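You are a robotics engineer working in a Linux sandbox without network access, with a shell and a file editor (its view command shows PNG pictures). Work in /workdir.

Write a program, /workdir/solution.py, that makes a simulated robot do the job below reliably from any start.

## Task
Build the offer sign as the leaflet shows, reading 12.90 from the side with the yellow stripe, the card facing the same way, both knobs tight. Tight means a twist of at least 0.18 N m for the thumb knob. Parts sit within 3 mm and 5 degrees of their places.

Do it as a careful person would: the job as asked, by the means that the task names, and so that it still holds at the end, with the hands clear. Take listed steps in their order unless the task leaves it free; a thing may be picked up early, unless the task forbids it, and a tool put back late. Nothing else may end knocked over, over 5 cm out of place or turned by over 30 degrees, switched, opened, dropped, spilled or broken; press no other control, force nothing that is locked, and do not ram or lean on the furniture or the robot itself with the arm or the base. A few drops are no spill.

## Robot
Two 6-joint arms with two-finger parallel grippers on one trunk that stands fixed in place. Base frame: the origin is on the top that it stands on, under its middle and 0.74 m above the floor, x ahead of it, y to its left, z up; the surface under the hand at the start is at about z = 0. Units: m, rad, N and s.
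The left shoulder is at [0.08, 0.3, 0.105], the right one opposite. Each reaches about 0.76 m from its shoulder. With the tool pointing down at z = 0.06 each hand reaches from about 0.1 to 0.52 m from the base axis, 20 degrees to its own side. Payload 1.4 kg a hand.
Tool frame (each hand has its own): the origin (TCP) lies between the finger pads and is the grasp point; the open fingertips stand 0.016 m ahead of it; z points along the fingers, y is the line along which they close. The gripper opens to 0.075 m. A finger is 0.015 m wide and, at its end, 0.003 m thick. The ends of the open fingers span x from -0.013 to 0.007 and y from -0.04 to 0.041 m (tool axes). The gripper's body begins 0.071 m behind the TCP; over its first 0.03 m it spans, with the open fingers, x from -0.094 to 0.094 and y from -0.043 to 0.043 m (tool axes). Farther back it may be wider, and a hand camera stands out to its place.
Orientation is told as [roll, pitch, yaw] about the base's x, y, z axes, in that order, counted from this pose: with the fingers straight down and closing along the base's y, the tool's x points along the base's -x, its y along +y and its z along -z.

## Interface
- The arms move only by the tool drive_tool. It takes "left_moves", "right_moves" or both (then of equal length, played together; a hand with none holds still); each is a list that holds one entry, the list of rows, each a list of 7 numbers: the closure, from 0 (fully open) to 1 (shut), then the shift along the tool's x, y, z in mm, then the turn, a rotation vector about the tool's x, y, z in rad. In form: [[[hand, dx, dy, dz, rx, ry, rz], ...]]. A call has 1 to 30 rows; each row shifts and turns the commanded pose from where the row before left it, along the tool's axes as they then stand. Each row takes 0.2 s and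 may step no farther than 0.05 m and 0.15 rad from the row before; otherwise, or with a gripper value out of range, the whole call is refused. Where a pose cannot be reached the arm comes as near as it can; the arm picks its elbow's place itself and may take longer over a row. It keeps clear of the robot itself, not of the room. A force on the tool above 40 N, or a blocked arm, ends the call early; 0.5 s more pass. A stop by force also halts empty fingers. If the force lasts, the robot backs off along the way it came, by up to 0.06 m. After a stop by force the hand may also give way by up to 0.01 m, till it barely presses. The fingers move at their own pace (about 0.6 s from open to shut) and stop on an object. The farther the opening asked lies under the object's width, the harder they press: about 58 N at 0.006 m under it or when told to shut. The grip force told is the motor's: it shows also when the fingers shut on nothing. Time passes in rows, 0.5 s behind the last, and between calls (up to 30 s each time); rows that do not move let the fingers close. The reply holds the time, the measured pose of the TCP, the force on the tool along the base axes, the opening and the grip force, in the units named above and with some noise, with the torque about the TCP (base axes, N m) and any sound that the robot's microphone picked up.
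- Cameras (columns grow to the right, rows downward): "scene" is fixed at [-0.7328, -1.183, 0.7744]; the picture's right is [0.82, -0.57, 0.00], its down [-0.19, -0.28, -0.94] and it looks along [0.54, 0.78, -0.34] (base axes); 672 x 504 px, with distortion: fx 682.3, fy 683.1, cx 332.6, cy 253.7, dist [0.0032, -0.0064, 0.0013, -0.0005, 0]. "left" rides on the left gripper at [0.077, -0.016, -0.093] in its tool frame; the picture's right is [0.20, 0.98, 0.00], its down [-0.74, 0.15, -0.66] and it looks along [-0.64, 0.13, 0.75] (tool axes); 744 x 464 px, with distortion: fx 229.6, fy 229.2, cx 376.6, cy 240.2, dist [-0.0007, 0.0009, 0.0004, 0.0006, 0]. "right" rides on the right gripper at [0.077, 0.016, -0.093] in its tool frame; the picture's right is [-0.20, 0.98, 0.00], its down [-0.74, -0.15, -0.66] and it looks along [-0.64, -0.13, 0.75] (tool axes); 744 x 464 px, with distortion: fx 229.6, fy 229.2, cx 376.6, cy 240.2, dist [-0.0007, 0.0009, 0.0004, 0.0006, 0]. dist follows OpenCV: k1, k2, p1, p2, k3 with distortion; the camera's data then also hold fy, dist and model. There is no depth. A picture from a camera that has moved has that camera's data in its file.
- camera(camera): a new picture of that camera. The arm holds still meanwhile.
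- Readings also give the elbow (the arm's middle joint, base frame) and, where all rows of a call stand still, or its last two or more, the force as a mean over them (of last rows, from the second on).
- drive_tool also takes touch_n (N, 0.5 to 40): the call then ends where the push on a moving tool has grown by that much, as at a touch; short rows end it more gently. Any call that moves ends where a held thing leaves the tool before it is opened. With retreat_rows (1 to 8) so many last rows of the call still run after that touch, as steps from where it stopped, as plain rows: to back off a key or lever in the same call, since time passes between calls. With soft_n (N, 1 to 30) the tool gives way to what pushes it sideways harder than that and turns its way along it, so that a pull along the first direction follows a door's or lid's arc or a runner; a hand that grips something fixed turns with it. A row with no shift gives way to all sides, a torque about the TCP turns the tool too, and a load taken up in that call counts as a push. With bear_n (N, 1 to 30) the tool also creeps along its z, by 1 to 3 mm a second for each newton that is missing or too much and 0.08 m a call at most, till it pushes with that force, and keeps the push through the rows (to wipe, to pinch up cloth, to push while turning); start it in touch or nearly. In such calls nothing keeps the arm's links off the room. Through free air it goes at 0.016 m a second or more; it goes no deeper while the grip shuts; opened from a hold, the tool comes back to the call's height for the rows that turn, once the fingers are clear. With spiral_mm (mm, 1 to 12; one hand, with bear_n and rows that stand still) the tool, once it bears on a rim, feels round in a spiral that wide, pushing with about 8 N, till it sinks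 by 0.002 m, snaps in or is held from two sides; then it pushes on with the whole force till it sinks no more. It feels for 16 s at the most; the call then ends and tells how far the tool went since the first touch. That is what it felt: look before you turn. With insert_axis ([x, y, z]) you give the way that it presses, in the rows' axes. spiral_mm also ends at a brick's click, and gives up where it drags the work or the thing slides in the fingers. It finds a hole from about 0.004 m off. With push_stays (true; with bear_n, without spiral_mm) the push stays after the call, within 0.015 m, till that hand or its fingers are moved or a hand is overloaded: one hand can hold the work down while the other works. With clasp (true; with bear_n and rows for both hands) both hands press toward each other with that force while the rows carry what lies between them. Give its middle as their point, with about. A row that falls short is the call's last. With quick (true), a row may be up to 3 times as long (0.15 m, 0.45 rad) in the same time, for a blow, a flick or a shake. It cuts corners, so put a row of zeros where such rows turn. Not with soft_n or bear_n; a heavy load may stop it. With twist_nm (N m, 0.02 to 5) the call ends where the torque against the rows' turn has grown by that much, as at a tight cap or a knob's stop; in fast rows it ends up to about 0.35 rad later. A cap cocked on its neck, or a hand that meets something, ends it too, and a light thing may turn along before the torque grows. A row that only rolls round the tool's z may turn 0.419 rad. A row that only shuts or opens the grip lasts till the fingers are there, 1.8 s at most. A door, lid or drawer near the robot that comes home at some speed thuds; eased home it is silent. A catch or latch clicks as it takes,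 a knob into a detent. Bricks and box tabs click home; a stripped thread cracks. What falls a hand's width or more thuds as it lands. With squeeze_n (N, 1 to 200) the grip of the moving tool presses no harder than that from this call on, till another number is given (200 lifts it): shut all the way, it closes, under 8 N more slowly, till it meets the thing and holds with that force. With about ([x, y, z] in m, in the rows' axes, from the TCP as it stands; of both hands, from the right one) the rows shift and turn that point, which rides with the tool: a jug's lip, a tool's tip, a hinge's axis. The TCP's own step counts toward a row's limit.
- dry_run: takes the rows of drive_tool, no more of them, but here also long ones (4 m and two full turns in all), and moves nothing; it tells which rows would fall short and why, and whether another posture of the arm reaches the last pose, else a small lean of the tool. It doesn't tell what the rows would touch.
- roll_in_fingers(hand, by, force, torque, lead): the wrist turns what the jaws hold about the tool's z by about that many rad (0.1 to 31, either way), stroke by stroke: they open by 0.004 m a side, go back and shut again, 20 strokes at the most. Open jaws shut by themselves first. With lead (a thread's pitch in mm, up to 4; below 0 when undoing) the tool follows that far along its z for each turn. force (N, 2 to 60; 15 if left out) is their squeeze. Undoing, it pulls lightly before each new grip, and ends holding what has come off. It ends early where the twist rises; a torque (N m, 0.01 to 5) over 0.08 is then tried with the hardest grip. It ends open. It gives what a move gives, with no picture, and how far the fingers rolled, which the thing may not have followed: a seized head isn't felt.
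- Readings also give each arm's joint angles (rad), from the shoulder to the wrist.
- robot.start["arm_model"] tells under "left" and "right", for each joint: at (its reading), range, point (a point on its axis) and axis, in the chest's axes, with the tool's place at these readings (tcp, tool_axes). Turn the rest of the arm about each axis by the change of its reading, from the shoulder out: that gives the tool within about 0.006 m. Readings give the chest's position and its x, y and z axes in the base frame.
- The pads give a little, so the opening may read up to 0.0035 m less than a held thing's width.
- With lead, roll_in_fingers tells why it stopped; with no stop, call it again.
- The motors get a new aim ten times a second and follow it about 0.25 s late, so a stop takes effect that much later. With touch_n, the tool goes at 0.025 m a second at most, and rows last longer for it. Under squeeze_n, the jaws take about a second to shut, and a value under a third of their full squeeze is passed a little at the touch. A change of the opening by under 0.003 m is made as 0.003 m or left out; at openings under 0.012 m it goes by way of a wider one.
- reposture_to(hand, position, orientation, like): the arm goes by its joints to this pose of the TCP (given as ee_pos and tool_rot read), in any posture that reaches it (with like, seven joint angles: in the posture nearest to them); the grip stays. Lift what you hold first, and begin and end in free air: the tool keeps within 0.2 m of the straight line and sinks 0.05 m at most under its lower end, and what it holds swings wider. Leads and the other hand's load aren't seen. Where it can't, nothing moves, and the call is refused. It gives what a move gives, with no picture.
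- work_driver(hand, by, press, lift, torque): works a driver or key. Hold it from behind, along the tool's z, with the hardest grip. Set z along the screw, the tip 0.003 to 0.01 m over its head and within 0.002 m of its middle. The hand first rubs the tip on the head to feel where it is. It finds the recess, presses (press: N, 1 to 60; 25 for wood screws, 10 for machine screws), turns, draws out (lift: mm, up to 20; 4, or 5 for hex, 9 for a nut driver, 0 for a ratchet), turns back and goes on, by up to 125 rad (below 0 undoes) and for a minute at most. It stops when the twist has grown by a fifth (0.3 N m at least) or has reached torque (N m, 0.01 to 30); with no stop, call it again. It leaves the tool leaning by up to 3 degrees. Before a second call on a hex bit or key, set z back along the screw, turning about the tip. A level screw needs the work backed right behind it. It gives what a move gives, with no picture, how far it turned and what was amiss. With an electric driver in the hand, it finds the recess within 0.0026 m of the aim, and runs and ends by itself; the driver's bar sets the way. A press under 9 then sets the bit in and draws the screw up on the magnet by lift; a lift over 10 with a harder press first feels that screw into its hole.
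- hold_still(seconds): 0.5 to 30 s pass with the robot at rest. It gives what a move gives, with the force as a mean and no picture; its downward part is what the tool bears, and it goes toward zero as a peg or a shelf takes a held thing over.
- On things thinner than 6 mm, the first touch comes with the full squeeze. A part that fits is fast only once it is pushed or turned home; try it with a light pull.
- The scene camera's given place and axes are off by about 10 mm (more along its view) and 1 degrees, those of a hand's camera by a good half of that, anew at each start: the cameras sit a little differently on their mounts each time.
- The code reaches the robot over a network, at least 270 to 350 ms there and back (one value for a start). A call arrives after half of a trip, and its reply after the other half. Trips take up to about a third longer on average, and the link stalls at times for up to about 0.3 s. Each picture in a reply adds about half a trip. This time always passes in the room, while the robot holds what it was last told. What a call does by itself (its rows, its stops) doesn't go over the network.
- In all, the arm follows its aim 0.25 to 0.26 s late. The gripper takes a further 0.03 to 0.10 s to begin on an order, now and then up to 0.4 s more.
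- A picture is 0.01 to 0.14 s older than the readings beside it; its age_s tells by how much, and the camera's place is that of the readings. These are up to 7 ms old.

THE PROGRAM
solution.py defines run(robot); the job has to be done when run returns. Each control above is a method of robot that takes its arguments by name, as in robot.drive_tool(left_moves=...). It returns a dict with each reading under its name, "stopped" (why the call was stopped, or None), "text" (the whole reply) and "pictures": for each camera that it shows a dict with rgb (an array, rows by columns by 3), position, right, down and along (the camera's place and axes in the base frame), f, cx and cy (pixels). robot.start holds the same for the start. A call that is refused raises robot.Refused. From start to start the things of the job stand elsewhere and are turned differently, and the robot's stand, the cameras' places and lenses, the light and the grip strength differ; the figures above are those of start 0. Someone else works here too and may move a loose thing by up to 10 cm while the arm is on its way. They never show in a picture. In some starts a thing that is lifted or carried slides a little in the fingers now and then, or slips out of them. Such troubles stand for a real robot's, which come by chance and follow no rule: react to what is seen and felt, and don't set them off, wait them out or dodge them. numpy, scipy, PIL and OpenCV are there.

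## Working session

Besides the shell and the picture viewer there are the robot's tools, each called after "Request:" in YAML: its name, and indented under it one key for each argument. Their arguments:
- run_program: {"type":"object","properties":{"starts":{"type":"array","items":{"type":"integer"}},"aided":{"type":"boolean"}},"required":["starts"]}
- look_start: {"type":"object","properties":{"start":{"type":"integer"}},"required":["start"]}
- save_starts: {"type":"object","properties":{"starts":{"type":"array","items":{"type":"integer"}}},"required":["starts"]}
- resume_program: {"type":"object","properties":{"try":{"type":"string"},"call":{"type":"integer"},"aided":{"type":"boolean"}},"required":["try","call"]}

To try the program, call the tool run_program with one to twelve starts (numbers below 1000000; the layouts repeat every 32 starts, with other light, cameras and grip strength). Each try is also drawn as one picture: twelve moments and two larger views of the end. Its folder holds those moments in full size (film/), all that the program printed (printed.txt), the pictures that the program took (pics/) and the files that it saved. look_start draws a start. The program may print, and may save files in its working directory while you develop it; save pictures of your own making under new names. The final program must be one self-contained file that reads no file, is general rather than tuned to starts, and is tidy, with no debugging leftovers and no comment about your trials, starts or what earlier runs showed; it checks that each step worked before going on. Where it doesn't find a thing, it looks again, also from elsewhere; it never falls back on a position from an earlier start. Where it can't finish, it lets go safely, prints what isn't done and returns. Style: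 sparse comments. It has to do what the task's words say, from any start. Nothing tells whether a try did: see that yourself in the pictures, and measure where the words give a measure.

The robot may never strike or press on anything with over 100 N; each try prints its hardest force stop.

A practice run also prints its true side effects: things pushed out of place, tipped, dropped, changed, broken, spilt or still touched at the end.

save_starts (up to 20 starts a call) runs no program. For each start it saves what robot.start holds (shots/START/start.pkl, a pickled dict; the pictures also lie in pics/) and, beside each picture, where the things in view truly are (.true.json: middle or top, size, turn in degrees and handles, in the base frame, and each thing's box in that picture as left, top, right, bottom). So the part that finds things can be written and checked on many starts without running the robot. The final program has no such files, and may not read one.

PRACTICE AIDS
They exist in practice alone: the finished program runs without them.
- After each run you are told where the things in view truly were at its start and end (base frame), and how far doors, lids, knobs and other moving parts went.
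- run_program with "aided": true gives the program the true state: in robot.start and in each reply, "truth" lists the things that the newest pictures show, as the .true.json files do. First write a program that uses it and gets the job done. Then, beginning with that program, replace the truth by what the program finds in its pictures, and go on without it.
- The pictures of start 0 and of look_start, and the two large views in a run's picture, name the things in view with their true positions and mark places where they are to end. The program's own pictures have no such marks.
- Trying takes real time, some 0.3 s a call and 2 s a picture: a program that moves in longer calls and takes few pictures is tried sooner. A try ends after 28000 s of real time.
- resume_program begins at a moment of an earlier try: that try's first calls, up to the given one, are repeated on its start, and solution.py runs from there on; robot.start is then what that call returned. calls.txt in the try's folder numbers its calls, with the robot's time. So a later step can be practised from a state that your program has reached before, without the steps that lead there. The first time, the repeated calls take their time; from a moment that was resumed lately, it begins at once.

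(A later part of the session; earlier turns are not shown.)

```bash
cd /workdir && cat src/q_rake.py src/r_job.py; cat dev/common.py dev/r_all.py; cat dev/plans.py; cat tools/ed.py tools/build.py
```

```text
# ---------------------------------------------------------------- drawing far things nearer

class Raker(Turner):
    """Draws a thing that lies too far away to be grasped over the table, with the shut fingers on top of it."""

    def rake_strokes(self, arm, thing, low):
        """Possible strokes: cost, arm, the tool's poses, and the things that get pushed along."""
        fixed, boxes = self.obstacles(low), self.obstacles([thing])
        swing, pitch, roll = grid(np.arange(-0.6, 0.61, 0.15), np.arange(0.4, 1, 0.08), [-1.6, 0, 1.6]).T
        offsets = [0, -0.2, 0.2, -0.35, 0.35] if thing in self.rails else [0]
        for offset, veer, length in grid(offsets, [0, -0.3, 0.3, -0.6, 0.6], [0.05, 0.11]):
            spot = apply(thing.T, offset * thing.shape.size * EX) * [1, 1, 2]
            bearing = np.arctan2(*(spot - arm.home)[1::-1])
            pull = -length * rot(2, bearing + veer)[:, 0]
            swept = apply(shifted(thing.T, np.outer(np.linspace(0.2, 1, 9), pull)), thing.shape.rim)
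            turns = rot(2, bearing + swing) @ rot(1, -pitch) @ rot(2, roll) @ DOWN
            stages = np.array([0.025 * EZ, 0 * EZ, pull / 2, pull, pull + 0.03 * EZ])[:, None]
            poses = frame(spot - 0.005 * unit(pull) + 0.002 * EZ + stages - turns @ TIP, turns)
            q = arm.solve(poses)
            room = 1.0 * (within_limits(q).all(0) & (gaps_to_boxes(swept, 0, fixed).min() > 0.015))
            for stage, around in zip(q, [boxes] * 2 + [fixed] * 3):
                left = room > 0.008
                room[left] = np.minimum(room[left], self.clearance(arm, stage[left], 0, around, working=True, alone=True))
            pushed = [each for each in low if each is not thing and gaps_to_boxes(swept, 0, each.boxes()).min() < 0.01]
            costs = (pitch + abs(swing) / 2 + 2 * ramp(room, 0.025, 0.008) + ramp(q[1, :, 2] - ELBOW_BEND, 0.7, 0.2)
                     + 3 * norm(spot - arm.home) - 2 * abs(offset) + abs(veer) + len(pushed) - 15 * length)
            for k in np.flatnonzero(room > 0.008):
                yield costs[k], arm, poses[:, k], pushed

    def best_stroke(self, thing):
        low = [each for each in self.loose_things() if each in (thing, *self.rails, *self.knobs)]
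        strokes = [stroke for arm in self.arms if thing.T[2, 3] < 0.016 for stroke in self.rake_strokes(arm, thing, low)]
        return min(strokes, key=lambda stroke: stroke[0], default=None)

    def rake(self, thing, stroke):
        """Gives the things that have been moved."""
        cost, arm, poses, pushed = stroke
        note("rake " + arm.name, [cost, poses[0, 2, 2], norm(pos(poses[3]) - pos(poses[1])), len(pushed)], thing)
        pull, poses, drive = pos(poses[3]) - pos(poses[1]), inv(thing.T) @ poses, self.drive
        self.park(self.other(arm))
        drive.grip(arm, 0, LIGHT_GRIP)
        self.go(arm, self.stand_off(arm, thing.T @ poses[0], 0.05))
        self.check_table(arm, thing)
        self.go(arm, arm.solve(thing.T @ poses[0]))
        self.check_table(arm, thing)
        poses = thing.T @ poses
        drive.line(arm, poses[1], push=0)
        note("landed", r1(apply(inv(thing.T) @ arm.tool(), TIP)), thing)
        for T in poses[[1, 3]]:
            drive.line(arm, T, 0.003, drive.lead(arm, arm.solve(T), -4 * EZ, TIP))
            note("dragged", r1(apply(inv(thing.T) @ arm.tool(), TIP)), thing)
        drive.line(arm, shifted(arm.tool(), 0.03 * EZ), push=0)
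        for each in (thing, *pushed):
            self.put(each, shifted(each.T, pull))
        return [thing, *pushed]
# ---------------------------------------------------------------- the job

class Builder(Raker):
    """Takes the leaflet's steps in their order, and sorts out what goes wrong on the way."""

    def sits(self, thing, seats):
        """Whether a thing lies in one of the seats. Tiles have play along their groove until the row is full."""
        if thing.T is None or thing.arm:
            return False
        errors = np.array([between(np.eye(4), inv(seat.place()) @ thing.T) for seat in seats])
        if thing.shape is KNOB:
            errors[:, 2], errors[:, 5] = np.maximum(errors[:, 2], 0), 0
        if thing in self.tiles:
            errors[:, 0] *= 0.7
        return ((abs(errors[:, :3]).max(1) < 0.003) & (norm(errors[:, 3:]) < 0.08)).any()

    def relocate(self, things, guesses):
        """Find things that have been moved, missed or dropped."""
        first, was, arm = things[0], things[0].pose(), things[0].arm
        if arm:
            arm.held = None
            self.put(first, was)
            self.drive.line(arm, shifted(arm.tool(), -0.015 * arm.tool()[:3, 2]))
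        self.find_again(things, guesses)
        if first.T is None:
            return
        if norm(pos(first.T) - pos(was)) < 0.006:
            self.trusted.add(first)
        if first.name[-1] in PRICE:
            self.unread.add(first)
        elif arm and first.T[2, 3] < 0.03:
            self.turn_over(first)
        note("found", None, first)

    def seat_for(self, arm, seats):
        """The seat that suits the way a thing now lies in the fingers; None if none does."""
        costs = [seat.cost + self.hold_costs(arm, arm.held, seat.poses())[0] for seat in seats]
        return seats[np.argmin(costs)] if min(costs, default=np.inf) < np.inf else None

    def put_away(self, arm):
        """Set the held thing down where it rests safely: in the holder if it came from there, else on the table."""
        thing = arm.held
        self.park(self.other(arm))
        seat = self.seat_for(arm, [seat for seat in holder_seats(self.holder, thing.shape)
                                   if all(norm(pos(seat.place()) - pos(each.T)) > 0.02 for each in self.stowed)])
        if seat:
            self.insert(arm, seat)
            self.stowed.append(thing)
            return
        for turns in stances_of(thing.shape):
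            spots = self.free_spots(thing, turns)
            costs = self.hold_costs(arm, thing, lifted(spots))[:, 0] + 3 * norm(pos(spots) - pos(thing.pose()))
            if costs.min(initial=np.inf) < np.inf:
                return self.set_down(arm, Seat(self.base, inv(self.base.T) @ spots[costs.argmin()], final=False))
        raise Failure(f"there is no place to set the {thing.name} down")

    def carry(self, thing, plan, seats):
        """Bring a thing that has just been lifted to its seat; if it won't go in, set it down again."""
        arm, seat = plan.arm, plan.seat
        for _ in range(4):
            try:
                return self.insert(arm, seat) if seat.final else self.set_down(arm, seat)
            except Trouble as trouble:
                note("trouble: %s" % trouble, None, thing)
                if isinstance(trouble, Astray) or not arm.held:
                    raise
            self.back_out(arm, seat)
            self.loosen(thing, thing.scatter(IN_HAND, TIP))
            self.look_with_both(arm, thing)
            self.park(self.other(arm))
            seat = self.seat_for(arm, seats)
            if seat is None:
                break
        self.put_away(arm)

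    def install(self, thing, seats, only_nearer=False):
        self.trusted, self.tried, lost = set(), [], []
        places = [seat.place() for seat in seats[:1] + holder_seats(self.holder, thing.shape)[::4]]
        for _ in range(14):
            try:
                if lost:
                    self.relocate(lost, places if lost[0] is thing else [])
                    lost = []
                if thing.T is None:
                    raise Failure(f"the {thing.name} is nowhere to be seen")
                if thing.arm:
                    self.put_away(thing.arm)
                if thing in self.unread and self.read_again(thing):
                    self.unread.remove(thing)
                if only_nearer and self.in_reach_later(thing):
                    return
                if self.sits(thing, seats):
                    if thing.shape is KNOB:
                        self.tighten(thing)
                    return self.built.add(thing)
                plan = self.plan(thing, seats, by_table=only_nearer or thing in self.unread)
                note("plan", None if plan is None else [plan.cost, plan.arm.side, plan.seat.final, plan.seat.path[-1, 2]], thing)
                if plan:
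                    self.fetch(thing, plan)
                    self.carry(thing, plan, seats)
                    self.pictures = self.pictures[-1:]
                elif stroke := self.best_stroke(thing):
                    lost = self.rake(thing, stroke)
                else:
                    raise OutOfReach(f"the {thing.name} is out of reach")
            except Trouble as trouble:
                note("trouble: %s" % trouble, None, thing)
                lost = [trouble.thing] if isinstance(trouble, Astray) else lost
        raise Failure(f"the {thing.name} could not be fitted")

    def in_reach_later(self, thing):
        """Whether a thing could still be grasped with the sign in the way."""
        poses = {part: self.base.T @ place(part.shape) for part in (self.card, *self.rails)}
        poses.update({post: self.base.T @ place(POST, x * MM) for post, x in zip(self.posts, (-SPAN, SPAN))})
        now = {part: part.T for part in poses}
        for part in poses.keys() - {thing}:
            part.T = poses[part]
        cost = min(self.hold_costs(arm, thing, lifted(thing.T)).min() for arm in self.arms)
        for part in now:
            part.T = now[part]
        return cost < np.inf

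    def gather(self):
        """Bring nearer beforehand what the growing sign would put out of reach."""
        for thing in (*self.rails, *self.knobs):
            seats = knob_seats(self.base, SPAN * MM) if thing in self.knobs else rail_seats(self.base, thing.shape, [0])
            with suppress(OutOfReach):
                self.install(thing, seats, only_nearer=True)

    def fit_rail(self, rail, drops):
        self.install(rail, rail_seats(self.base, rail.shape, drops))
        if rail.T[:3, 0] @ self.base.T[:3, 0] < 0:
            rail.T = rail.T @ frame(R=rot(2, np.pi))

    def fit_pair(self, things, seats_at):
        """Fit two like parts at the sign's two ends, each at the end that it is nearer to."""
        for thing, x in zip(sorted(things, key=lambda thing: pos(thing.T) @ self.base.T[:3, 0]), (-SPAN * MM, SPAN * MM)):
            self.install(thing, seats_at(self.base, x))

    def fit_tiles(self):
        tiles = {tile.name[-1]: tile for tile in self.tiles}
        for again in (False, True):
            for mark in ".2910":
                if again:
                    self.read_again(tiles[mark])
                self.install(tiles[mark], tile_seats(self.rails[0], mark))

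    def find_parts(self):
        self.survey()
        missing = [thing.name for thing in self.things if thing.T is None and thing not in (self.leaflet, *self.tiles)]
        if missing:
            raise Failure("not to be seen: " + ", ".join(missing))
        self.read_tiles()

    def steps(self):
        tile_rail, card_rail, top_rail = self.rails
        return [("finding the parts", self.find_parts),
                ("drawing far parts nearer", self.gather),
                ("the posts", partial(self.fit_pair, self.posts, post_seats)),
                ("the tile rail", partial(self.fit_rail, tile_rail, (0, 0.01, 0.02, 0.035, 0.06))),
                ("the price", self.fit_tiles),
                ("the card rail", partial(self.fit_rail, card_rail, (0, 0.015))),
                ("the card", lambda: self.install(self.card, card_seats(card_rail))),
                ("the top rail", partial(self.fit_rail, top_rail, (0,))),
                ("the knobs", partial(self.fit_pair, self.knobs, knob_seats))]

    def clear_hands(self):
        for arm in sorted(self.arms, key=lambda arm: arm.held is None):
            if arm.held:
                self.put_away(arm)
            self.park(arm)
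import pickle, time, io, os, sys, traceback
NAMES={'sign base':'base','post holder':'holder','sign post':'post','offer card':'card','thumb knob':'knob','offer sign leaflet':'leaflet'}
def tname(n): return NAMES.get(n,'tile' if n.endswith('tile') else n)
class Rec:
    """counts calls, keeps the truth"""
    def __init__(self, robot):
        self._r=robot; self.start=robot.start; self.Refused=robot.Refused; self.n=0; self.log=[]; self.truth={}; self.last=robot.start
        self._t(robot.start)
    def _t(self,r):
        for t in r.get('truth') or []:
            for k in [k for k,o in self.truth.items() if k[0]==t['name'] and (t['name'] not in('sign post','thumb knob') or np.linalg.norm(np.subtract(o['centre'],t['centre']))<0.02)]: del self.truth[k]
            self.truth[(t['name'],tuple(t['centre']))]=t
        if r.get('truth') is not None: self.now=r['truth']
    def __getattr__(self,n):
        f=getattr(self._r,n)
        def g(**kw):
            try: r=f(**kw)
            except self.Refused as e:
                print('REFUSED',n,e);raise
            self.n+=1;self._t(r)
            if n!='camera': self.last=r
            if r.get('stopped'): print('STOP',self.n,r['stopped'])
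            odd=[l for l in r.get('text','').split('\n') if any(w in l for w in('reach','sound','hear','short','clear of'))]
            if odd: print('ODD',self.n,odd)
            return r
        return g
def shapes():
    out={k:v for k,v in globals().items() if isinstance(v,Shape)};out.update({'T'+k:v for k,v in TILES.items()});return out
class Pk(pickle.Pickler):
    def persistent_id(self,o):
        if isinstance(o,Shape): return ('shape',[k for k,v in shapes().items() if v is o][0])
        if isinstance(o,Rec): return ('robot',0)
        if isinstance(o,type) and globals().get(o.__name__) is o and o.__module__==Shape.__module__: return ('cls',o.__name__)
        return None
class Upk(pickle.Unpickler):
    robot=None
    def persistent_load(self,p): return shapes()[p[1]] if p[0]=='shape' else globals()[p[1]] if p[0]=='cls' else self.robot
def dump(job,name,keep=None):
    j=copy.copy(job);j.pools={}
    def slim(p):
        p=copy.copy(p)
        for k in('colours','free','window'): p.__dict__.pop(k,None)
        return p
    j.pictures=[slim(p) for p in (job.pictures if keep is None else job.pictures[-keep:])];j.windows={a:slim(p) for a,p in job.windows.items()}
    j.truth=list(job.drive.robot.truth.values());j.call=job.drive.robot.n
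    with open(name,'wb') as f: Pk(f).dump(j)
def restore(name,robot=None):
    u=Upk(open(name,'rb'));u.robot=robot;j=u.load();j.pools={a:posture_pool(a) for a in j.arms}
    if robot is not None: robot.n=j.call;j.drive.take(robot.start)
    return j
def tpose(t): return frame(t['centre'],rot(2,np.radians(t['yaw'])))
def same(x,t):
    n=tname(t['name'])
    return x.name==n or n=='tile' and len(x.name)==6 and x.name[:5]=='tile '
def compare(job,truth):
    tb=[t for t in truth if t['name']=='sign base'][0];G=tpose(tb)@inv(job.base.T);out=[]
    for t in truth:
        c=[x for x in job.things if same(x,t)]
        if not c: continue
        c=[x for x in c if x.T is not None]
        if not c: out.append((t['name'],None));continue
        x=min(c,key=lambda x:norm(pos(G@x.pose())-t['centre']));P=G@x.pose()
        out.append((t['name'],(pos(P)-t['centre'])/MM,np.degrees(wrap(yaw_of(P)-np.radians(t['yaw']))),x))
    return out
def faults(job,truth):
    bad=[]
    for n,e,*r in compare(job,truth):
        if e is None or norm(e)>(4 if 'leaf' not in n else 45): bad.append((n,None if e is None else np.round(e).tolist()))
        elif tname(n)=='tile' and len(r[1].name)==6 and MARK[n.split()[1]] in PRICE and (r[1].name[-1]!=MARK[n.split()[1]] or abs(r[0])>12): bad.append((n,r[1].name,round(r[0])))
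        elif tname(n)=='card' and abs(r[0])>12: bad.append((n,round(r[0])))
    return bad
LOOKS=[];JOB=[None];TILT=[0];LOG=[None]
def say(*a):
    if LOG[0] is None: LOG[0]=open('log.txt','w')
    print(*a,file=LOG[0],flush=True)
def r1(v,k=1000): return np.round(np.asarray(v,float)*k,1).tolist()
def truth_of(job,thing):
    """true pose (yaw only) in the belief's frame, from the newest reply that listed it"""
    rob=job.drive.robot;tr=list(rob.truth.values());tb=[t for t in tr if t['name']=='sign base']
    if not tb: return None
    G=job.base.T@inv(tpose(tb[0]));P=thing.pose()
    c=[t for t in getattr(rob,'now',[]) if same(thing,t)]
    if not c: return None
    t=min(c,key=lambda t:norm(pos(G@tpose(t))-pos(P)));T=G@tpose(t);TILT[0]=t.get('tilt')
    return T if norm(pos(T)-pos(P))<0.05 else None
def note(what,val,thing):
    job=JOB[0]
    if job is None: return print(what,val)
    s='%4d %s %s'%(job.drive.robot.n,what,np.round(val,4) if val is not None else None)
    if thing is not None and thing.T is not None:
        B=inv(job.base.T);P=B@thing.pose();T=truth_of(job,thing)
        s+=' %s bel %s tilt %s yaw %.1f'%(thing.name,r1(pos(P)+[0,0,.018]),r1(P[:2,2]),np.degrees(yaw_of(P)))
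        if T is not None: s+=' err %s %.1f t%s'%(r1(pos(P)-pos(B@T)),np.degrees(wrap(yaw_of(P)-yaw_of(B@T),QUARTER)),TILT[0])
        if T is not None and thing.arm: s+=' hand %s'%r1(apply(inv(thing.arm.tool()),pos(T)))
    if what=='both': LOOKS.append((job.drive.robot.n,truth_of(job,thing),TILT[0]));pickle.dump(LOOKS,open('truths.pkl','wb'))
    say(s)
def resume(path,robot,cls):
    robot=Rec(robot);job=restore(path,robot);job.__class__=cls;JOB[0]=job
    for t in job.truth: robot.truth[(t['name'],tuple(t['centre']))]=t
    return robot,job
def fix_gauge(job):
    job.correct(np.eye(len(job.cov))[job.base.slots],1e10*np.eye(6),np.zeros(6))
MARK=dict(one='1',two='2',nine='9',zero='0',three='3',six='6',point='.')
def true_tiles(job):
    tr=list(job.drive.robot.truth.values());G=job.base.T@inv(tpose([t for t in tr if t['name']=='sign base'][0]));out={}
    for t in tr:
        if tname(t['name'])=='tile':
            m=MARK[t['name'].split()[1]];T=G@tpose(t);x=min(job.tiles,key=lambda x:norm(pos(x.T)-pos(T)));x.shape=TILES[m];job.put(x,T);out[m]=x
    return out
def install(job,thing,seats):
    for _ in range(4):
        plan=job.plan(thing,seats);arm,seat=plan.arm,plan.seat;t=seat.poses()[-1]@plan.grasp
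        say('PLAN',thing.name,arm.name,round(plan.cost,2),'w',plan.width,'final',seat.final,'tilt',int(np.degrees(np.arccos(-t[2,2]))*np.sign(t[2,0]+1e-9)),r1(apply(plan.grasp,TIP)))
        job.fetch(thing,plan)
        if seat.final:
            job.hover(arm,seat);job.lower(arm,seat);job.release(arm,seat.bearer.T@seat.local);note('watched',job.look(job.other(arm))[thing],thing);return
        job.go(arm,arm.solve(seat.poses()[0]@inv(thing.T)));note('over',job.look(arm)[thing],thing)
        job.drive.line(arm,shifted(seat.poses()[-1],-0.002*EZ)@inv(thing.T),push=0);note('set',None,thing)
        job.release(arm,seat.poses()[-1]);job.put(thing,seat.poses()[-1]);note('again',job.look(arm)[thing],thing)
def keep(job,arm,thing):
    """state before a look with both cameras, for offline tests"""
    if JOB[0] is None or not hasattr(job.drive.robot,'n'): return
    j=copy.copy(job);j.pools={};j.pictures=[];j.windows={};j.call=job.drive.robot.n;j.truth=list(job.drive.robot.truth.values());j.focus=arm,thing
    with open('looks.pkl','ab') as f: Pk(f).dump(j)
def drive_steps(job,robot,first=0):
    t0=time.process_time();steps=job.steps()
    try:
        for k,(name,step) in enumerate(steps):
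            if k<first: continue
            say('=====',name,'call',robot.n,'cpu',round(time.process_time()-t0),'clock',robot.last.get('clock'))
            step();dump(job,'s%d.pkl'%k,None if k==0 else 3)
            if k==0: print('BAD',faults(job,list(robot.truth.values())))
        print('DONE')
    except Exception as e:
        print('FAILED in',name,repr(e));say(traceback.format_exc());dump(job,'fail.pkl')
    try: job.clear_hands()
    except Exception as e: print('clear',repr(e));say(traceback.format_exc())
    import resource
    print('cpu',round(time.process_time()-t0),'calls',robot.n,'rss',resource.getrusage(0).ru_maxrss//1024)
def run(robot):
    robot=Rec(robot);job=JOB[0]=Builder(robot);drive_steps(job,robot)
from lay import *
def desc(p):
    if p is None: return 'NONE'
    t=p.seat.poses()[-1]@p.grasp;z=t[:3,2];tilt=np.degrees(np.arccos(-z[2]))*np.sign(t[2,0]+1e-9)
    tip=apply(p.grasp,TIP)*1000
    return '%s%.1f w%d t%d (%d,%d)'%(p.arm.name[0],p.cost,p.width*1000,tilt,tip[0],tip[2])+(' d%d'%(1000*p.seat.path[-1][2]) if p.seat.path[-1][2] else '')
def fake_rake(j,thing):
    st=j.best_stroke(thing)
    if not st: return 'NONE'
    c,a,ps,pu=st;d=pos(ps[3])-pos(ps[1])
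    for e in (thing,*pu): e.T=shifted(e.T,.9*d)
    return 'RAKE %s c%.1f p%d len%d push%d'%(a.name[0],c,np.degrees(np.arccos(-ps[0,2,2])),1000*norm(d),len(pu))
for s,th in layouts().items():
    if len(sys.argv)>1 and s not in sys.argv[1:]: continue
    j=job_for(th,Builder);out=[];t0=time.time();b=j.base
    for t in (*j.rails,*j.knobs):
        for _ in range(4):
            if t.T is None or j.in_reach_later(t): break
            p=j.plan(t,knob_seats(b,.1) if t in j.knobs else rail_seats(b,t.shape,[0]),by_table=True)
            if p: t.T=p.seat.poses()[-1]
            r=desc(p) if p else fake_rake(j,t);print('  early',t.name,r)
            if r=='NONE': break
    steps=[(j.posts[0],post_seats(b,-.1)),(j.posts[1],post_seats(b,.1)),(j.rails[0],rail_seats(b,TILE_RAIL,[0,.01,.02,.035,.06]))]
    steps+=[(j.tile[m],tile_seats(j.rails[0],m)) for m in '.2910']
    steps+=[(j.rails[1],rail_seats(b,CARD_RAIL,[0,.015])),(j.card,card_seats(j.rails[1])),(j.rails[2],rail_seats(b,TOP_RAIL,[0]))]
    steps+=[(k,knob_seats(b,x)) for k,x in zip(j.knobs,(-.1,.1))]
    for thing,S in steps:
        o=[]
        for _ in range(4):
            p=j.plan(thing,S);o.append(desc(p))
            if p is None:
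                o[-1]=fake_rake(j,thing)
                if o[-1]=='NONE': break
                continue
            if p.seat.final: break
            thing.T=p.seat.poses()[-1]
        out.append(' > '.join(o));thing.T=S[0].bearer.T@S[0].local;j.built.add(thing)
    print(s,'%.0fs'%(time.time()-t0),' | '.join(n+':'+o for n,o in zip('P P TR . 2 9 1 0 CR C TOP K K'.split(),out)),flush=True)
def _p(p): return p if '/' in p else __import__('glob').glob('/workdir/src/'+p+'*.py')[0]
def sub(p,a,b,new):
    p=_p(p);s=open(p).read();assert s.count(a)==1,(p,a,s.count(a));i=s.index(a);j=s.index(b,i+1) if b else len(s);open(p,'w').write(s[:i]+new+s[j:])
def rep(p,a,b,n=1):
    p=_p(p);s=open(p).read();assert s.count(a)==n,(p,a,s.count(a));open(p,'w').write(s.replace(a,b))
import glob,sys,os
def source(extra=()):
    return '\n\n'.join(open(f).read().rstrip('\n')+'\n' for f in sorted(glob.glob('/workdir/src/[a-z]*.py'))+list(extra))
def load(extra=()):
    """build the library as module 'sol'"""
    os.makedirs('/tmp/b',exist_ok=True);p='/tmp/b/sol%d.py'%os.getpid();open(p,'w').write(source(extra))
    import importlib.util
    sp=importlib.util.spec_from_file_location('sol',p);m=importlib.util.module_from_spec(sp);sys.modules['sol']=m;sp.loader.exec_module(m)
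    import numpy as np;np.set_printoptions(precision=4,suppress=True,linewidth=170)
    return m
if __name__=='__main__':
    open('/workdir/solution.py','w').write(source(sys.argv[1:]))
```

```bash
cd /workdir && cat src/d_picture.py src/e_belief.py src/f_track.py
```

```text
# ---------------------------------------------------------------- pictures

class Picture:
    """One picture of a hand's camera, with the arm's state when it was taken."""

    def __init__(self, arm, arms, shot):
        self.arm, self.q, self.way, self.gap = arm, arm.q.copy(), arm.way.copy(), arm.gap
        self.rgb = np.asarray(shot["rgb"])
        self.focal = np.array([shot["f"], shot.get("fy", shot["f"])])
        self.centre = np.array([shot["cx"], shot["cy"]])
        self.dist = shot.get("dist", [0] * 5)
        balls = [np.column_stack(other.balls(other.q, other.gap)) for other in arms]
        self.balls = np.vstack([b[-LIMB_BALLS:] if other is arm else b for b, other in zip(balls, arms)])
        self.last = np.array(self.rgb.shape[1::-1]) - 1

    def tool(self):
        return self.arm.tool(self.q, self.way)

    def pose(self):
        return self.tool() @ self.arm.lens()

    def pixels(self, seen):
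        """Where points, given in the camera's axes, show; those behind it fall far outside."""
        ahead = np.maximum(seen[..., 2], 1e-3)
        x, y = np.clip(seen[..., 0] / ahead, -4, 4), np.clip(seen[..., 1] / ahead, -4, 4)
        k1, k2, p1, p2 = self.dist[:4]
        r2 = np.minimum(x * x + y * y, 5)
        swell = 1 + k1 * r2 + k2 * r2 * r2
        u = x * swell + 2 * p1 * x * y + p2 * (r2 + 2 * x * x)
        v = y * swell + 2 * p2 * x * y + p1 * (r2 + 2 * y * y)
        return np.stack([np.where(seen[..., 2] > 0.01, u, 9), v], -1) * self.focal + self.centre

    def lookup(self, image, u):
        whole = np.clip(u + 0.5, 0, self.last).astype(int)
        return image[whole[..., 1], whole[..., 0]]

    def sample(self, u):
        return cv2.remap(self.rgb.astype(np.float32), u.astype(np.float32), None, cv2.INTER_LINEAR)

    def free_of_hand(self, gap):
        """1 where the camera sees past its own hand, 0 there and along the picture's border."""
        free = np.zeros(self.rgb.shape[:2], np.uint8)
        free[3:-3, 3:-3] = 1
        levels = [0.016, -0.012, -0.042, -0.053, -0.072]
        pieces = [[(x, k * (gap / 2 + t), z) for z in pair for x in (finger_back(z), 0.007)
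                   for t in (0, finger_thickness(z) + 0.001)]
                  for pair in zip(levels, levels[1:]) for k in (-1, 1)]
        pieces.append(grid([-0.07, 0.008], [-0.046, 0.046], [-0.069, -0.125]))
        pieces.append(grid([-0.03, 0.008], self.arm.side * (gap / 2 + np.array([-0.036, 0.026])), [-0.0625, -0.072]))
        for piece in pieces:
            outline = self.pixels(apply(inv(self.arm.lens()), piece))
            cv2.fillConvexPoly(free, cv2.convexHull(np.round(outline).astype(np.int32)), 0)
        return cv2.erode(free, np.ones((7, 7), np.uint8))

    @cached_property
    def free(self):
        return self.free_of_hand(self.gap)

    def on_plane(self, u, height):
        """Where the rays through pixels meet a level plane; NaN where they run upward."""
        camera = self.pose()
        rays = np.c_[(u - self.centre) / self.focal, np.ones(len(u))] @ axes(camera).T
        return pos(camera) + rays * (height - camera[2, 3]) / np.where(rays[:, 2:] < -0.02, rays[:, 2:], np.nan)

    def balanced(self):
        """The picture in multiples of the table's colour."""
        u = grid(range(8, self.last[0], 12), range(8, self.last[1], 12))
        free = self.lookup(self.free, u) > 0
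        near = free & (norm(self.on_plane(u, 0)[:, :2] - [0.2, self.pose()[1, 3]]) < 0.4)
        samples = self.lookup(self.rgb, u[near if near.sum() > 60 else free]).astype(float)
        grey = samples.std(1) < 0.2 * samples.mean(1)
        table = np.median(samples[grey] if grey.sum() > 20 else samples, 0)
        return ((self.rgb + 3.0) / (table + 3)).astype(np.float32)

    @cached_property
    def colours(self):
        """How much each pixel is of each colour, in 40ths. Dark and white only count against their surroundings."""
        r, g, b = cv2.split(cv2.GaussianBlur(self.balanced(), (0, 0), 0.6))
        light, rich = np.log((r + g + b) / 3), 1 - b / np.maximum(r, g)
        hue = (g - b) / np.maximum(r - b, 0.02)
        vivid = ramp(rich, 0.22, 0.36)
        yellow = vivid * ramp(hue, 0.6, 0.7) * ramp(hue, 1.4, 1.1)
        red = vivid * ramp(hue, 0.33, 0.22)
        printed = vivid * cv2.morphologyEx(yellow, cv2.MORPH_CLOSE, np.ones((11, 11), np.uint8))
        maps = {DARK: (1 - vivid) * np.clip(-light / 0.35, -1.5, 2.5) - vivid,
                WHITE: (1 - vivid) * np.clip(light / 0.3 + np.minimum(rich, 0.15) / 0.12, -1.5, 3) - vivid,
                RED: red * (1 - printed),
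                YELLOW: printed,
                GREEN: vivid * ramp(hue, 1.4, 2),
                WOOD: vivid * ramp(hue, 0.22, 0.33) * ramp(hue, 0.7, 0.6),
                METAL: (1 - vivid) * np.minimum(abs(light - cv2.blur(light, (41, 41))) / 0.15, 2)}
        return np.stack([np.round(40 * maps[colour]).astype(np.int8) for colour in sorted(maps)])

    def tint(self, colour, u):
        return self.lookup(self.colours[colour], u) * np.float32(1 / 40)

    @cached_property
    def window(self):
        """The part of the picture to aim things at."""
        return cv2.erode(self.free_of_hand(FULL_GAP), np.ones((25, 25), np.uint8))
# ---------------------------------------------------------------- what is where

ON_TABLE = np.array([6, 6, 0.2, 2, 2, 80]) * 1e-3
FOUND = np.array([2, 2, 0.2, 2, 2, 50]) * 1e-3
SNUG = np.diag([0.3, 0.3, 0.3, 3, 3, 3]) ** 2 * 1e-6
STANDING = np.array([1.5, 1.5, 0.3, 10, 10, 20]) * 1e-3


class Thing:
    """A part with its pose: in the tool's frame while an arm holds it, else in the room's."""

    def __init__(self, name, shape, slots):
        self.name, self.shape, self.slots = name, shape, slots
        self.T, self.arm = None, None

    def pose(self):
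        return self.arm.tool() @ self.T if self.arm else self.T

    def scatter(self, spread, pivot=None):
        """The covariance of a shift, and of a turn about pivot, by so much."""
        moves = twists(np.eye(3), np.zeros(3) if pivot is None else pivot - pos(self.T)) * spread
        return moves @ moves.T

    def boxes(self, T=None):
        T = self.pose() if T is None else T
        return [(T @ frame(box[:3]), box[3:]) for box in self.shape.boxes]


class Belief:
    """One Kalman filter over both arms' calibration and the poses of all things."""

    def __init__(self):
        self.arms = [Arm("left", 0), Arm("right", CAL_MEAN.size)]
        self.things = []
        self.cov = np.diag(np.tile(CAL_SPREAD.ravel(), 2) ** 2)

    def known(self):
        return [thing for thing in self.things if thing.T is not None]

    def add(self, name, shape):
        thing = Thing(name, shape, len(self.cov) + np.arange(6))
        self.things.append(thing)
        self.cov = np.pad(self.cov, (0, 6))
        return thing

    def snapshot(self):
        return self.cov.copy(), [arm.cal.copy() for arm in self.arms], [thing.T for thing in self.things]

    def restore(self, snapshot):
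        self.cov, cals, poses = copy.deepcopy(snapshot)
        for arm, cal in zip(self.arms, cals):
            arm.cal = cal
        for thing, T in zip(self.things, poses):
            thing.T = T

    def put(self, thing, T, spread=ON_TABLE, arm=None, pivot=None):
        thing.T, thing.arm = T, arm
        self.cov[thing.slots] = self.cov[:, thing.slots] = 0
        self.loosen(thing, thing.scatter(spread, pivot))

    def loosen(self, thing, cov):
        self.cov[np.ix_(thing.slots, thing.slots)] += cov

    def pin(self, thing):
        """Take a thing's pose as exact, so that all else is counted from it."""
        self.correct(np.eye(len(self.cov))[thing.slots], 1e10 * np.eye(6), np.zeros(6))

    def wander(self, arm, q):
        """What the calibration does not explain fades as the arm moves on."""
        keep = 0.97 * np.exp(-abs(q - arm.seen_at).sum() / 0.6)
        slots = arm.slots[DRIFT]
        arm.cal[DRIFT] *= keep
        self.cov[slots] *= keep
        self.cov[:, slots] *= keep
        self.cov[slots, slots] += (1 - keep ** 2) * CAL_SPREAD[DRIFT] ** 2
        arm.seen_at = q.copy()

    def tool_twists(self, arm, q, way):
        J = np.zeros((6, len(self.cov)))
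        J[:, arm.slots[:MOUNT]] = arm.jacobian(q, way)[:, None] * arm.terms(q, way)
        J[:, arm.slots[MOUNT]] = twists(np.eye(3), pos(arm.mount()))
        return J

    def seen_from(self, picture, thing):
        """How the filter's state moves a thing against a picture's camera."""
        J = -self.tool_twists(picture.arm, picture.q, picture.way)
        J[:, picture.arm.slots[LENS]] = -twists(axes(picture.tool()), pos(picture.pose()))
        place = pos(thing.pose())
        if thing.arm:
            J += self.tool_twists(thing.arm, thing.arm.q, thing.arm.way)
        J[:, thing.slots] = twists(axes(thing.arm.tool()) if thing.arm else np.eye(3), place)
        return twists(np.eye(3), -place) @ J

    def shift(self, change):
        for arm in self.arms:
            arm.cal += change[arm.slots]
        for thing in self.known():
            thing.T = nudged(thing.T, change[thing.slots])

    def correct(self, J, information, pull):
        """Take in a measurement of J @ state, given as information and information @ value."""
        cross = self.cov @ J.T
        gain = cross @ np.linalg.inv(np.eye(6) + information @ J @ cross)
        self.cov -= gain @ information @ cross.T
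        self.cov = (self.cov + self.cov.T) / 2
        self.shift(gain @ pull)
# ---------------------------------------------------------------- matching shapes to pictures

def block(x, y, z):
    low, high = np.array([x, y, z], float).T
    return frame((low + high) / 2), (high - low) / 2


FIXTURES = [block((-0.052, 0.052), (-0.052, 0.052), (0, 0.1)), block((-0.25, 0.03), (-0.03, 0.03), (0.1, 0.8))]
for y in (0.3, -0.3):
    FIXTURES += [block((0.02, 0.1), (y - 0.04, y + 0.04), (0, 0.15)),
                 block((0.02, 0.097), (y - 0.102, y + 0.102), (0, 0.002))]


def behind(eye, points, boxes, pad):
    """Which points are hidden from the eye by boxes."""
    if not boxes:
        return np.zeros(len(points), bool)
    back, half = inv(np.array([T for T, _ in boxes])), np.array([h for _, h in boxes])[:, None] + pad
    start = apply(back, eye)[:, None]
    rays = apply(back, points) - start + 1e-12
    cuts = np.sort([(half - start) / rays, (-half - start) / rays], 0)
    return (np.maximum(cuts[0].max(-1), 0) < np.minimum(cuts[1].min(-1), 1)).any(0)


def behind_balls(eye, points, balls):
    rays = points - eye
    along = np.clip((balls[:, :3] - eye) @ rays.T / norm(rays) ** 2, 0, 1)
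    return (norm(along[..., None] * rays - (balls[:, None, :3] - eye)) < balls[:, 3:] + 0.003).any(0)


def in_sight(picture, points, boxes):
    camera = picture.pose()
    shown = picture.lookup(picture.free, picture.pixels(apply(inv(camera), points))) > 0
    shown[shown] = ~(behind(pos(camera), points[shown], boxes, 0.001)
                     | behind_balls(pos(camera), points[shown], picture.balls))
    return shown


def colour_match(picture, shape, poses, open_view):
    """For each pose: how well the shape's colour fills its outline and ends there, and how much of it shows."""
    M = inv(picture.pose()) @ poses
    eye = pos(inv(M))

    def facing(spots, first):
        return eye @ spots[:, first:first + 3].T - (spots[:, :3] * spots[:, first:first + 3]).sum(1)

    def sample(spots, weights, colour):
        u = picture.pixels(apply(M, spots[:, :3]))
        shown = weights * picture.lookup(open_view, u)
        share = shown.sum(1) / (weights.sum(1) + 1e-9)
        return picture.tint(colour, u), shown / (shown.sum(1, keepdims=True) + 1e-9), share

    skin, halo = shape.skin, shape.halo
    inner, inner_weights, shown = sample(skin, np.maximum(facing(skin, 3), 0) * skin[:, 6], shape.colour)
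    outer, outer_weights, around = sample(halo, (facing(halo, 3) * facing(halo, 6) < 0) * halo[:, 9], shape.colour)
    high, low = (inner * inner_weights).sum(1, keepdims=True), (outer * outer_weights).sum(1, keepdims=True)
    level, step = (high + low) / 2, np.maximum(high - low, 0.1) / 3
    fits = ((ramp(inner, level - step, level + step) * inner_weights).sum(1)
            - (ramp(outer, level - step, level + step) * outer_weights).sum(1)) * ramp(high - low, 0, 0.7)[:, 0]
    if shape.badge:
        colour, spots = shape.badge
        values, weights, share = sample(spots, np.ones_like(facing(spots, 3)), colour)
        share *= ramp(facing(spots, 3)[:, 0] / norm(eye), 0.1, 0.3) / 2
        fits += share * ((np.clip(values, 0, 1) * weights).sum(1) - fits)
    return fits, np.minimum(shown, 1.5 * around)


def climb(score, poses, step, rounds=(1, 0.6, 0.35, 0.2), keep=10):
    """Random search: the best poses are scattered again and again, by less each time."""
    for shrink in rounds:
        best = poses[np.argsort(-score(poses))[:keep]]
        noise = shrink * RNG.normal(size=(24, len(best), 6)) @ step.T
        poses = np.concatenate([best, nudged(best, noise).reshape(-1, 4, 4)])
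    scores = score(poses)
    return poses[scores.argmax()], scores.max()


def root(cov):
    values, vectors = np.linalg.eigh(cov)
    return vectors * np.sqrt(np.maximum(values, 1e-14))


Fit = namedtuple("Fit", "T information pull support")


class Outline:
    """Points along those edges of a shape that a picture should show."""

    def __init__(self, picture, shape, T, boxes):
        self.picture, self.camera = picture, picture.pose()
        edges, eye = shape.edges, apply(inv(T), pos(self.camera))
        a, b = edges[:, :3], edges[:, 3:6]
        view = unit(eye - (a + b) / 2)
        facing = np.array([(view * edges[:, 6:9]).sum(1), (view * edges[:, 9:12]).sum(1)])
        visible = np.where(edges[:, 12] > 0, facing.prod(0) < 0, facing.max(0) > 0.12)
        if shape.colour == DARK:
            visible &= np.maximum(apply(T, a)[:, 2], apply(T, b)[:, 2]) > 0.002
        span = norm(np.cross(view, b - a)) / norm(eye - (a + b) / 2) * picture.focal[0]
        counts = visible * np.clip(np.round(span / 4 + 0.2), 0, 30).astype(int)
        self.edge = np.repeat(np.arange(len(edges)), counts)
        t = (np.arange(counts.sum()) - np.repeat(counts.cumsum() - counts, counts) + 0.5) / counts[self.edge]
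        self.points, self.along = a[self.edge] + t[:, None] * (b - a)[self.edge], unit(b - a)[self.edge]
        total = len(t)
        own = [(T @ frame(box[:3]), box[3:]) for box in shape.boxes]
        places = apply(T, self.points)
        kept = in_sight(picture, places, boxes) & ~behind(pos(self.camera), places, own, -0.0004)
        self.points, self.along, self.edge = self.points[kept], self.along[kept], self.edge[kept]
        self.shown = kept.sum() / max(total, 1)

    def project(self, T):
        """Pixels, steps across the edges there, and by how many steps a nudge of T moves them."""
        M = inv(self.camera) @ T
        seen = apply(M, self.points)
        u = self.picture.pixels(seen)
        normals = unit(self.picture.pixels(seen + 1e-4 * self.along @ axes(M).T) - u) @ [[0, 1], [-1, 0]]
        scaled = normals * self.picture.focal / seen[:, 2:]
        pull = np.c_[scaled, -(scaled * seen[:, :2]).sum(1) / seen[:, 2]] @ axes(self.camera).T
        stride = np.maximum(0.0006 * self.picture.focal[0] / seen[:, 2:], 1)
        return u, normals * stride, np.c_[pull, np.cross(self.points @ axes(T).T, pull)] / stride

    def contrast(self, u, normals, reach):
        """The strength of edges across each point, at offsets of half a step."""
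        offsets = np.arange(-2 * reach - 2, 2 * reach + 3) / 2
        beside = np.vstack([u + side * normals @ [[0, -1], [1, 0]] for side in (-1, 0, 1)])
        where = beside[:, None] + offsets[:, None] * np.tile(normals, (3, 1))[:, None]
        lines = self.picture.sample(where).reshape(3, len(u), -1, 3).mean(0)
        return offsets[2:-2], norm(lines[:, 4:] - lines[:, :-4]) / np.sqrt(lines[:, 2:-2].mean(2) + 15)

    def nearest_edges(self, u, normals, reach):
        offsets, strength = self.contrast(u, normals, reach)
        left, middle, right = strength[:, :-2], strength[:, 1:-1], strength[:, 2:]
        merit = ((middle >= left) & (middle > right) & (middle > 0.9)) * np.minimum(middle, 5)
        rows, k = np.arange(len(u)), (merit * np.exp(-(offsets[1:-1] / reach) ** 2)).argmax(1)
        a, b, c = left[rows, k], middle[rows, k], right[rows, k]
        shift = np.clip(0.25 * (a - c) / np.minimum(a - 2 * b + c, -1e-6), -0.25, 0.25)
        return offsets[k + 1] + shift, np.minimum(merit[rows, k] / 3, 1)

    def refine(self, T, prior, cov):
        """Fit the edges from T on. Gives the pose, what the edges tell about prior, and their support."""
        crowd = np.bincount(self.edge)[self.edge]
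        precision = np.linalg.inv(cov + 1e-12 * np.eye(6))
        for reach in (3, 2, 2):
            u, normals, J = self.project(T)
            offsets, strength = self.nearest_edges(u, normals, reach)
            start, step = between(prior, T), np.zeros(6)
            for _ in range(4):
                misses = offsets - J @ step
                weights = strength / (1 + (misses / (0.3 * reach)) ** 2) ** 2 / (0.3 ** 2 + crowd * 0.15 ** 2)
                information, pull = J.T * weights @ J, J.T @ (weights * (offsets + J @ start))
                step = np.linalg.solve(information + precision, pull) - start
            T = nudged(T, step)
        ray = pos(T) - pos(self.camera)
        floor = block_diag(0.00012 ** 2 * np.eye(3) + 0.003 ** 2 * np.outer(ray, ray),
                           0.004 ** 2 * np.eye(3) - 0.0037 ** 2 * np.outer(unit(ray), unit(ray)))
        blur = np.linalg.inv(np.eye(6) + information @ floor)
        return Fit(T, blur @ information, blur @ pull, ((strength > 0) & (abs(misses) < 0.8)).mean())


def edge_search(outlines, T, cov):
    """The pose within cov whose edges lie best on those of the outlines' pictures."""
    views = [outline.project(T) for outline in outlines]
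    moves = np.vstack([J for _, _, J in views]) @ root(cov)
    spread = norm(moves).max()
    if spread < 0.8:
        return T
    reach = int(min(3 * spread + 2, 24))
    strength = np.vstack([outline.contrast(u, normals, reach)[1] for outline, (u, normals, _) in zip(outlines, views)])
    strength = np.minimum(strength / 4, 1) ** 0.7
    best, rows = np.zeros((1, 6)), np.arange(len(moves))
    for shrink in (1, 0.5, 0.25, 0.12):
        table = cv2.GaussianBlur(strength, (0, 0), 1 + 0.5 * spread * shrink, sigmaY=0.01)
        trials = best[RNG.integers(len(best), size=700)] + shrink * RNG.normal(size=(700, 6))
        trials[:len(best)] = best
        columns = np.clip(2 * (trials @ moves.T + reach) + 0.5, 0, 4 * reach).astype(int)
        best = trials[np.argsort(0.002 * norm(trials) ** 2 - table[rows, columns].mean(1))[:12]]
    return nudged(T, root(cov) @ best[0])
```

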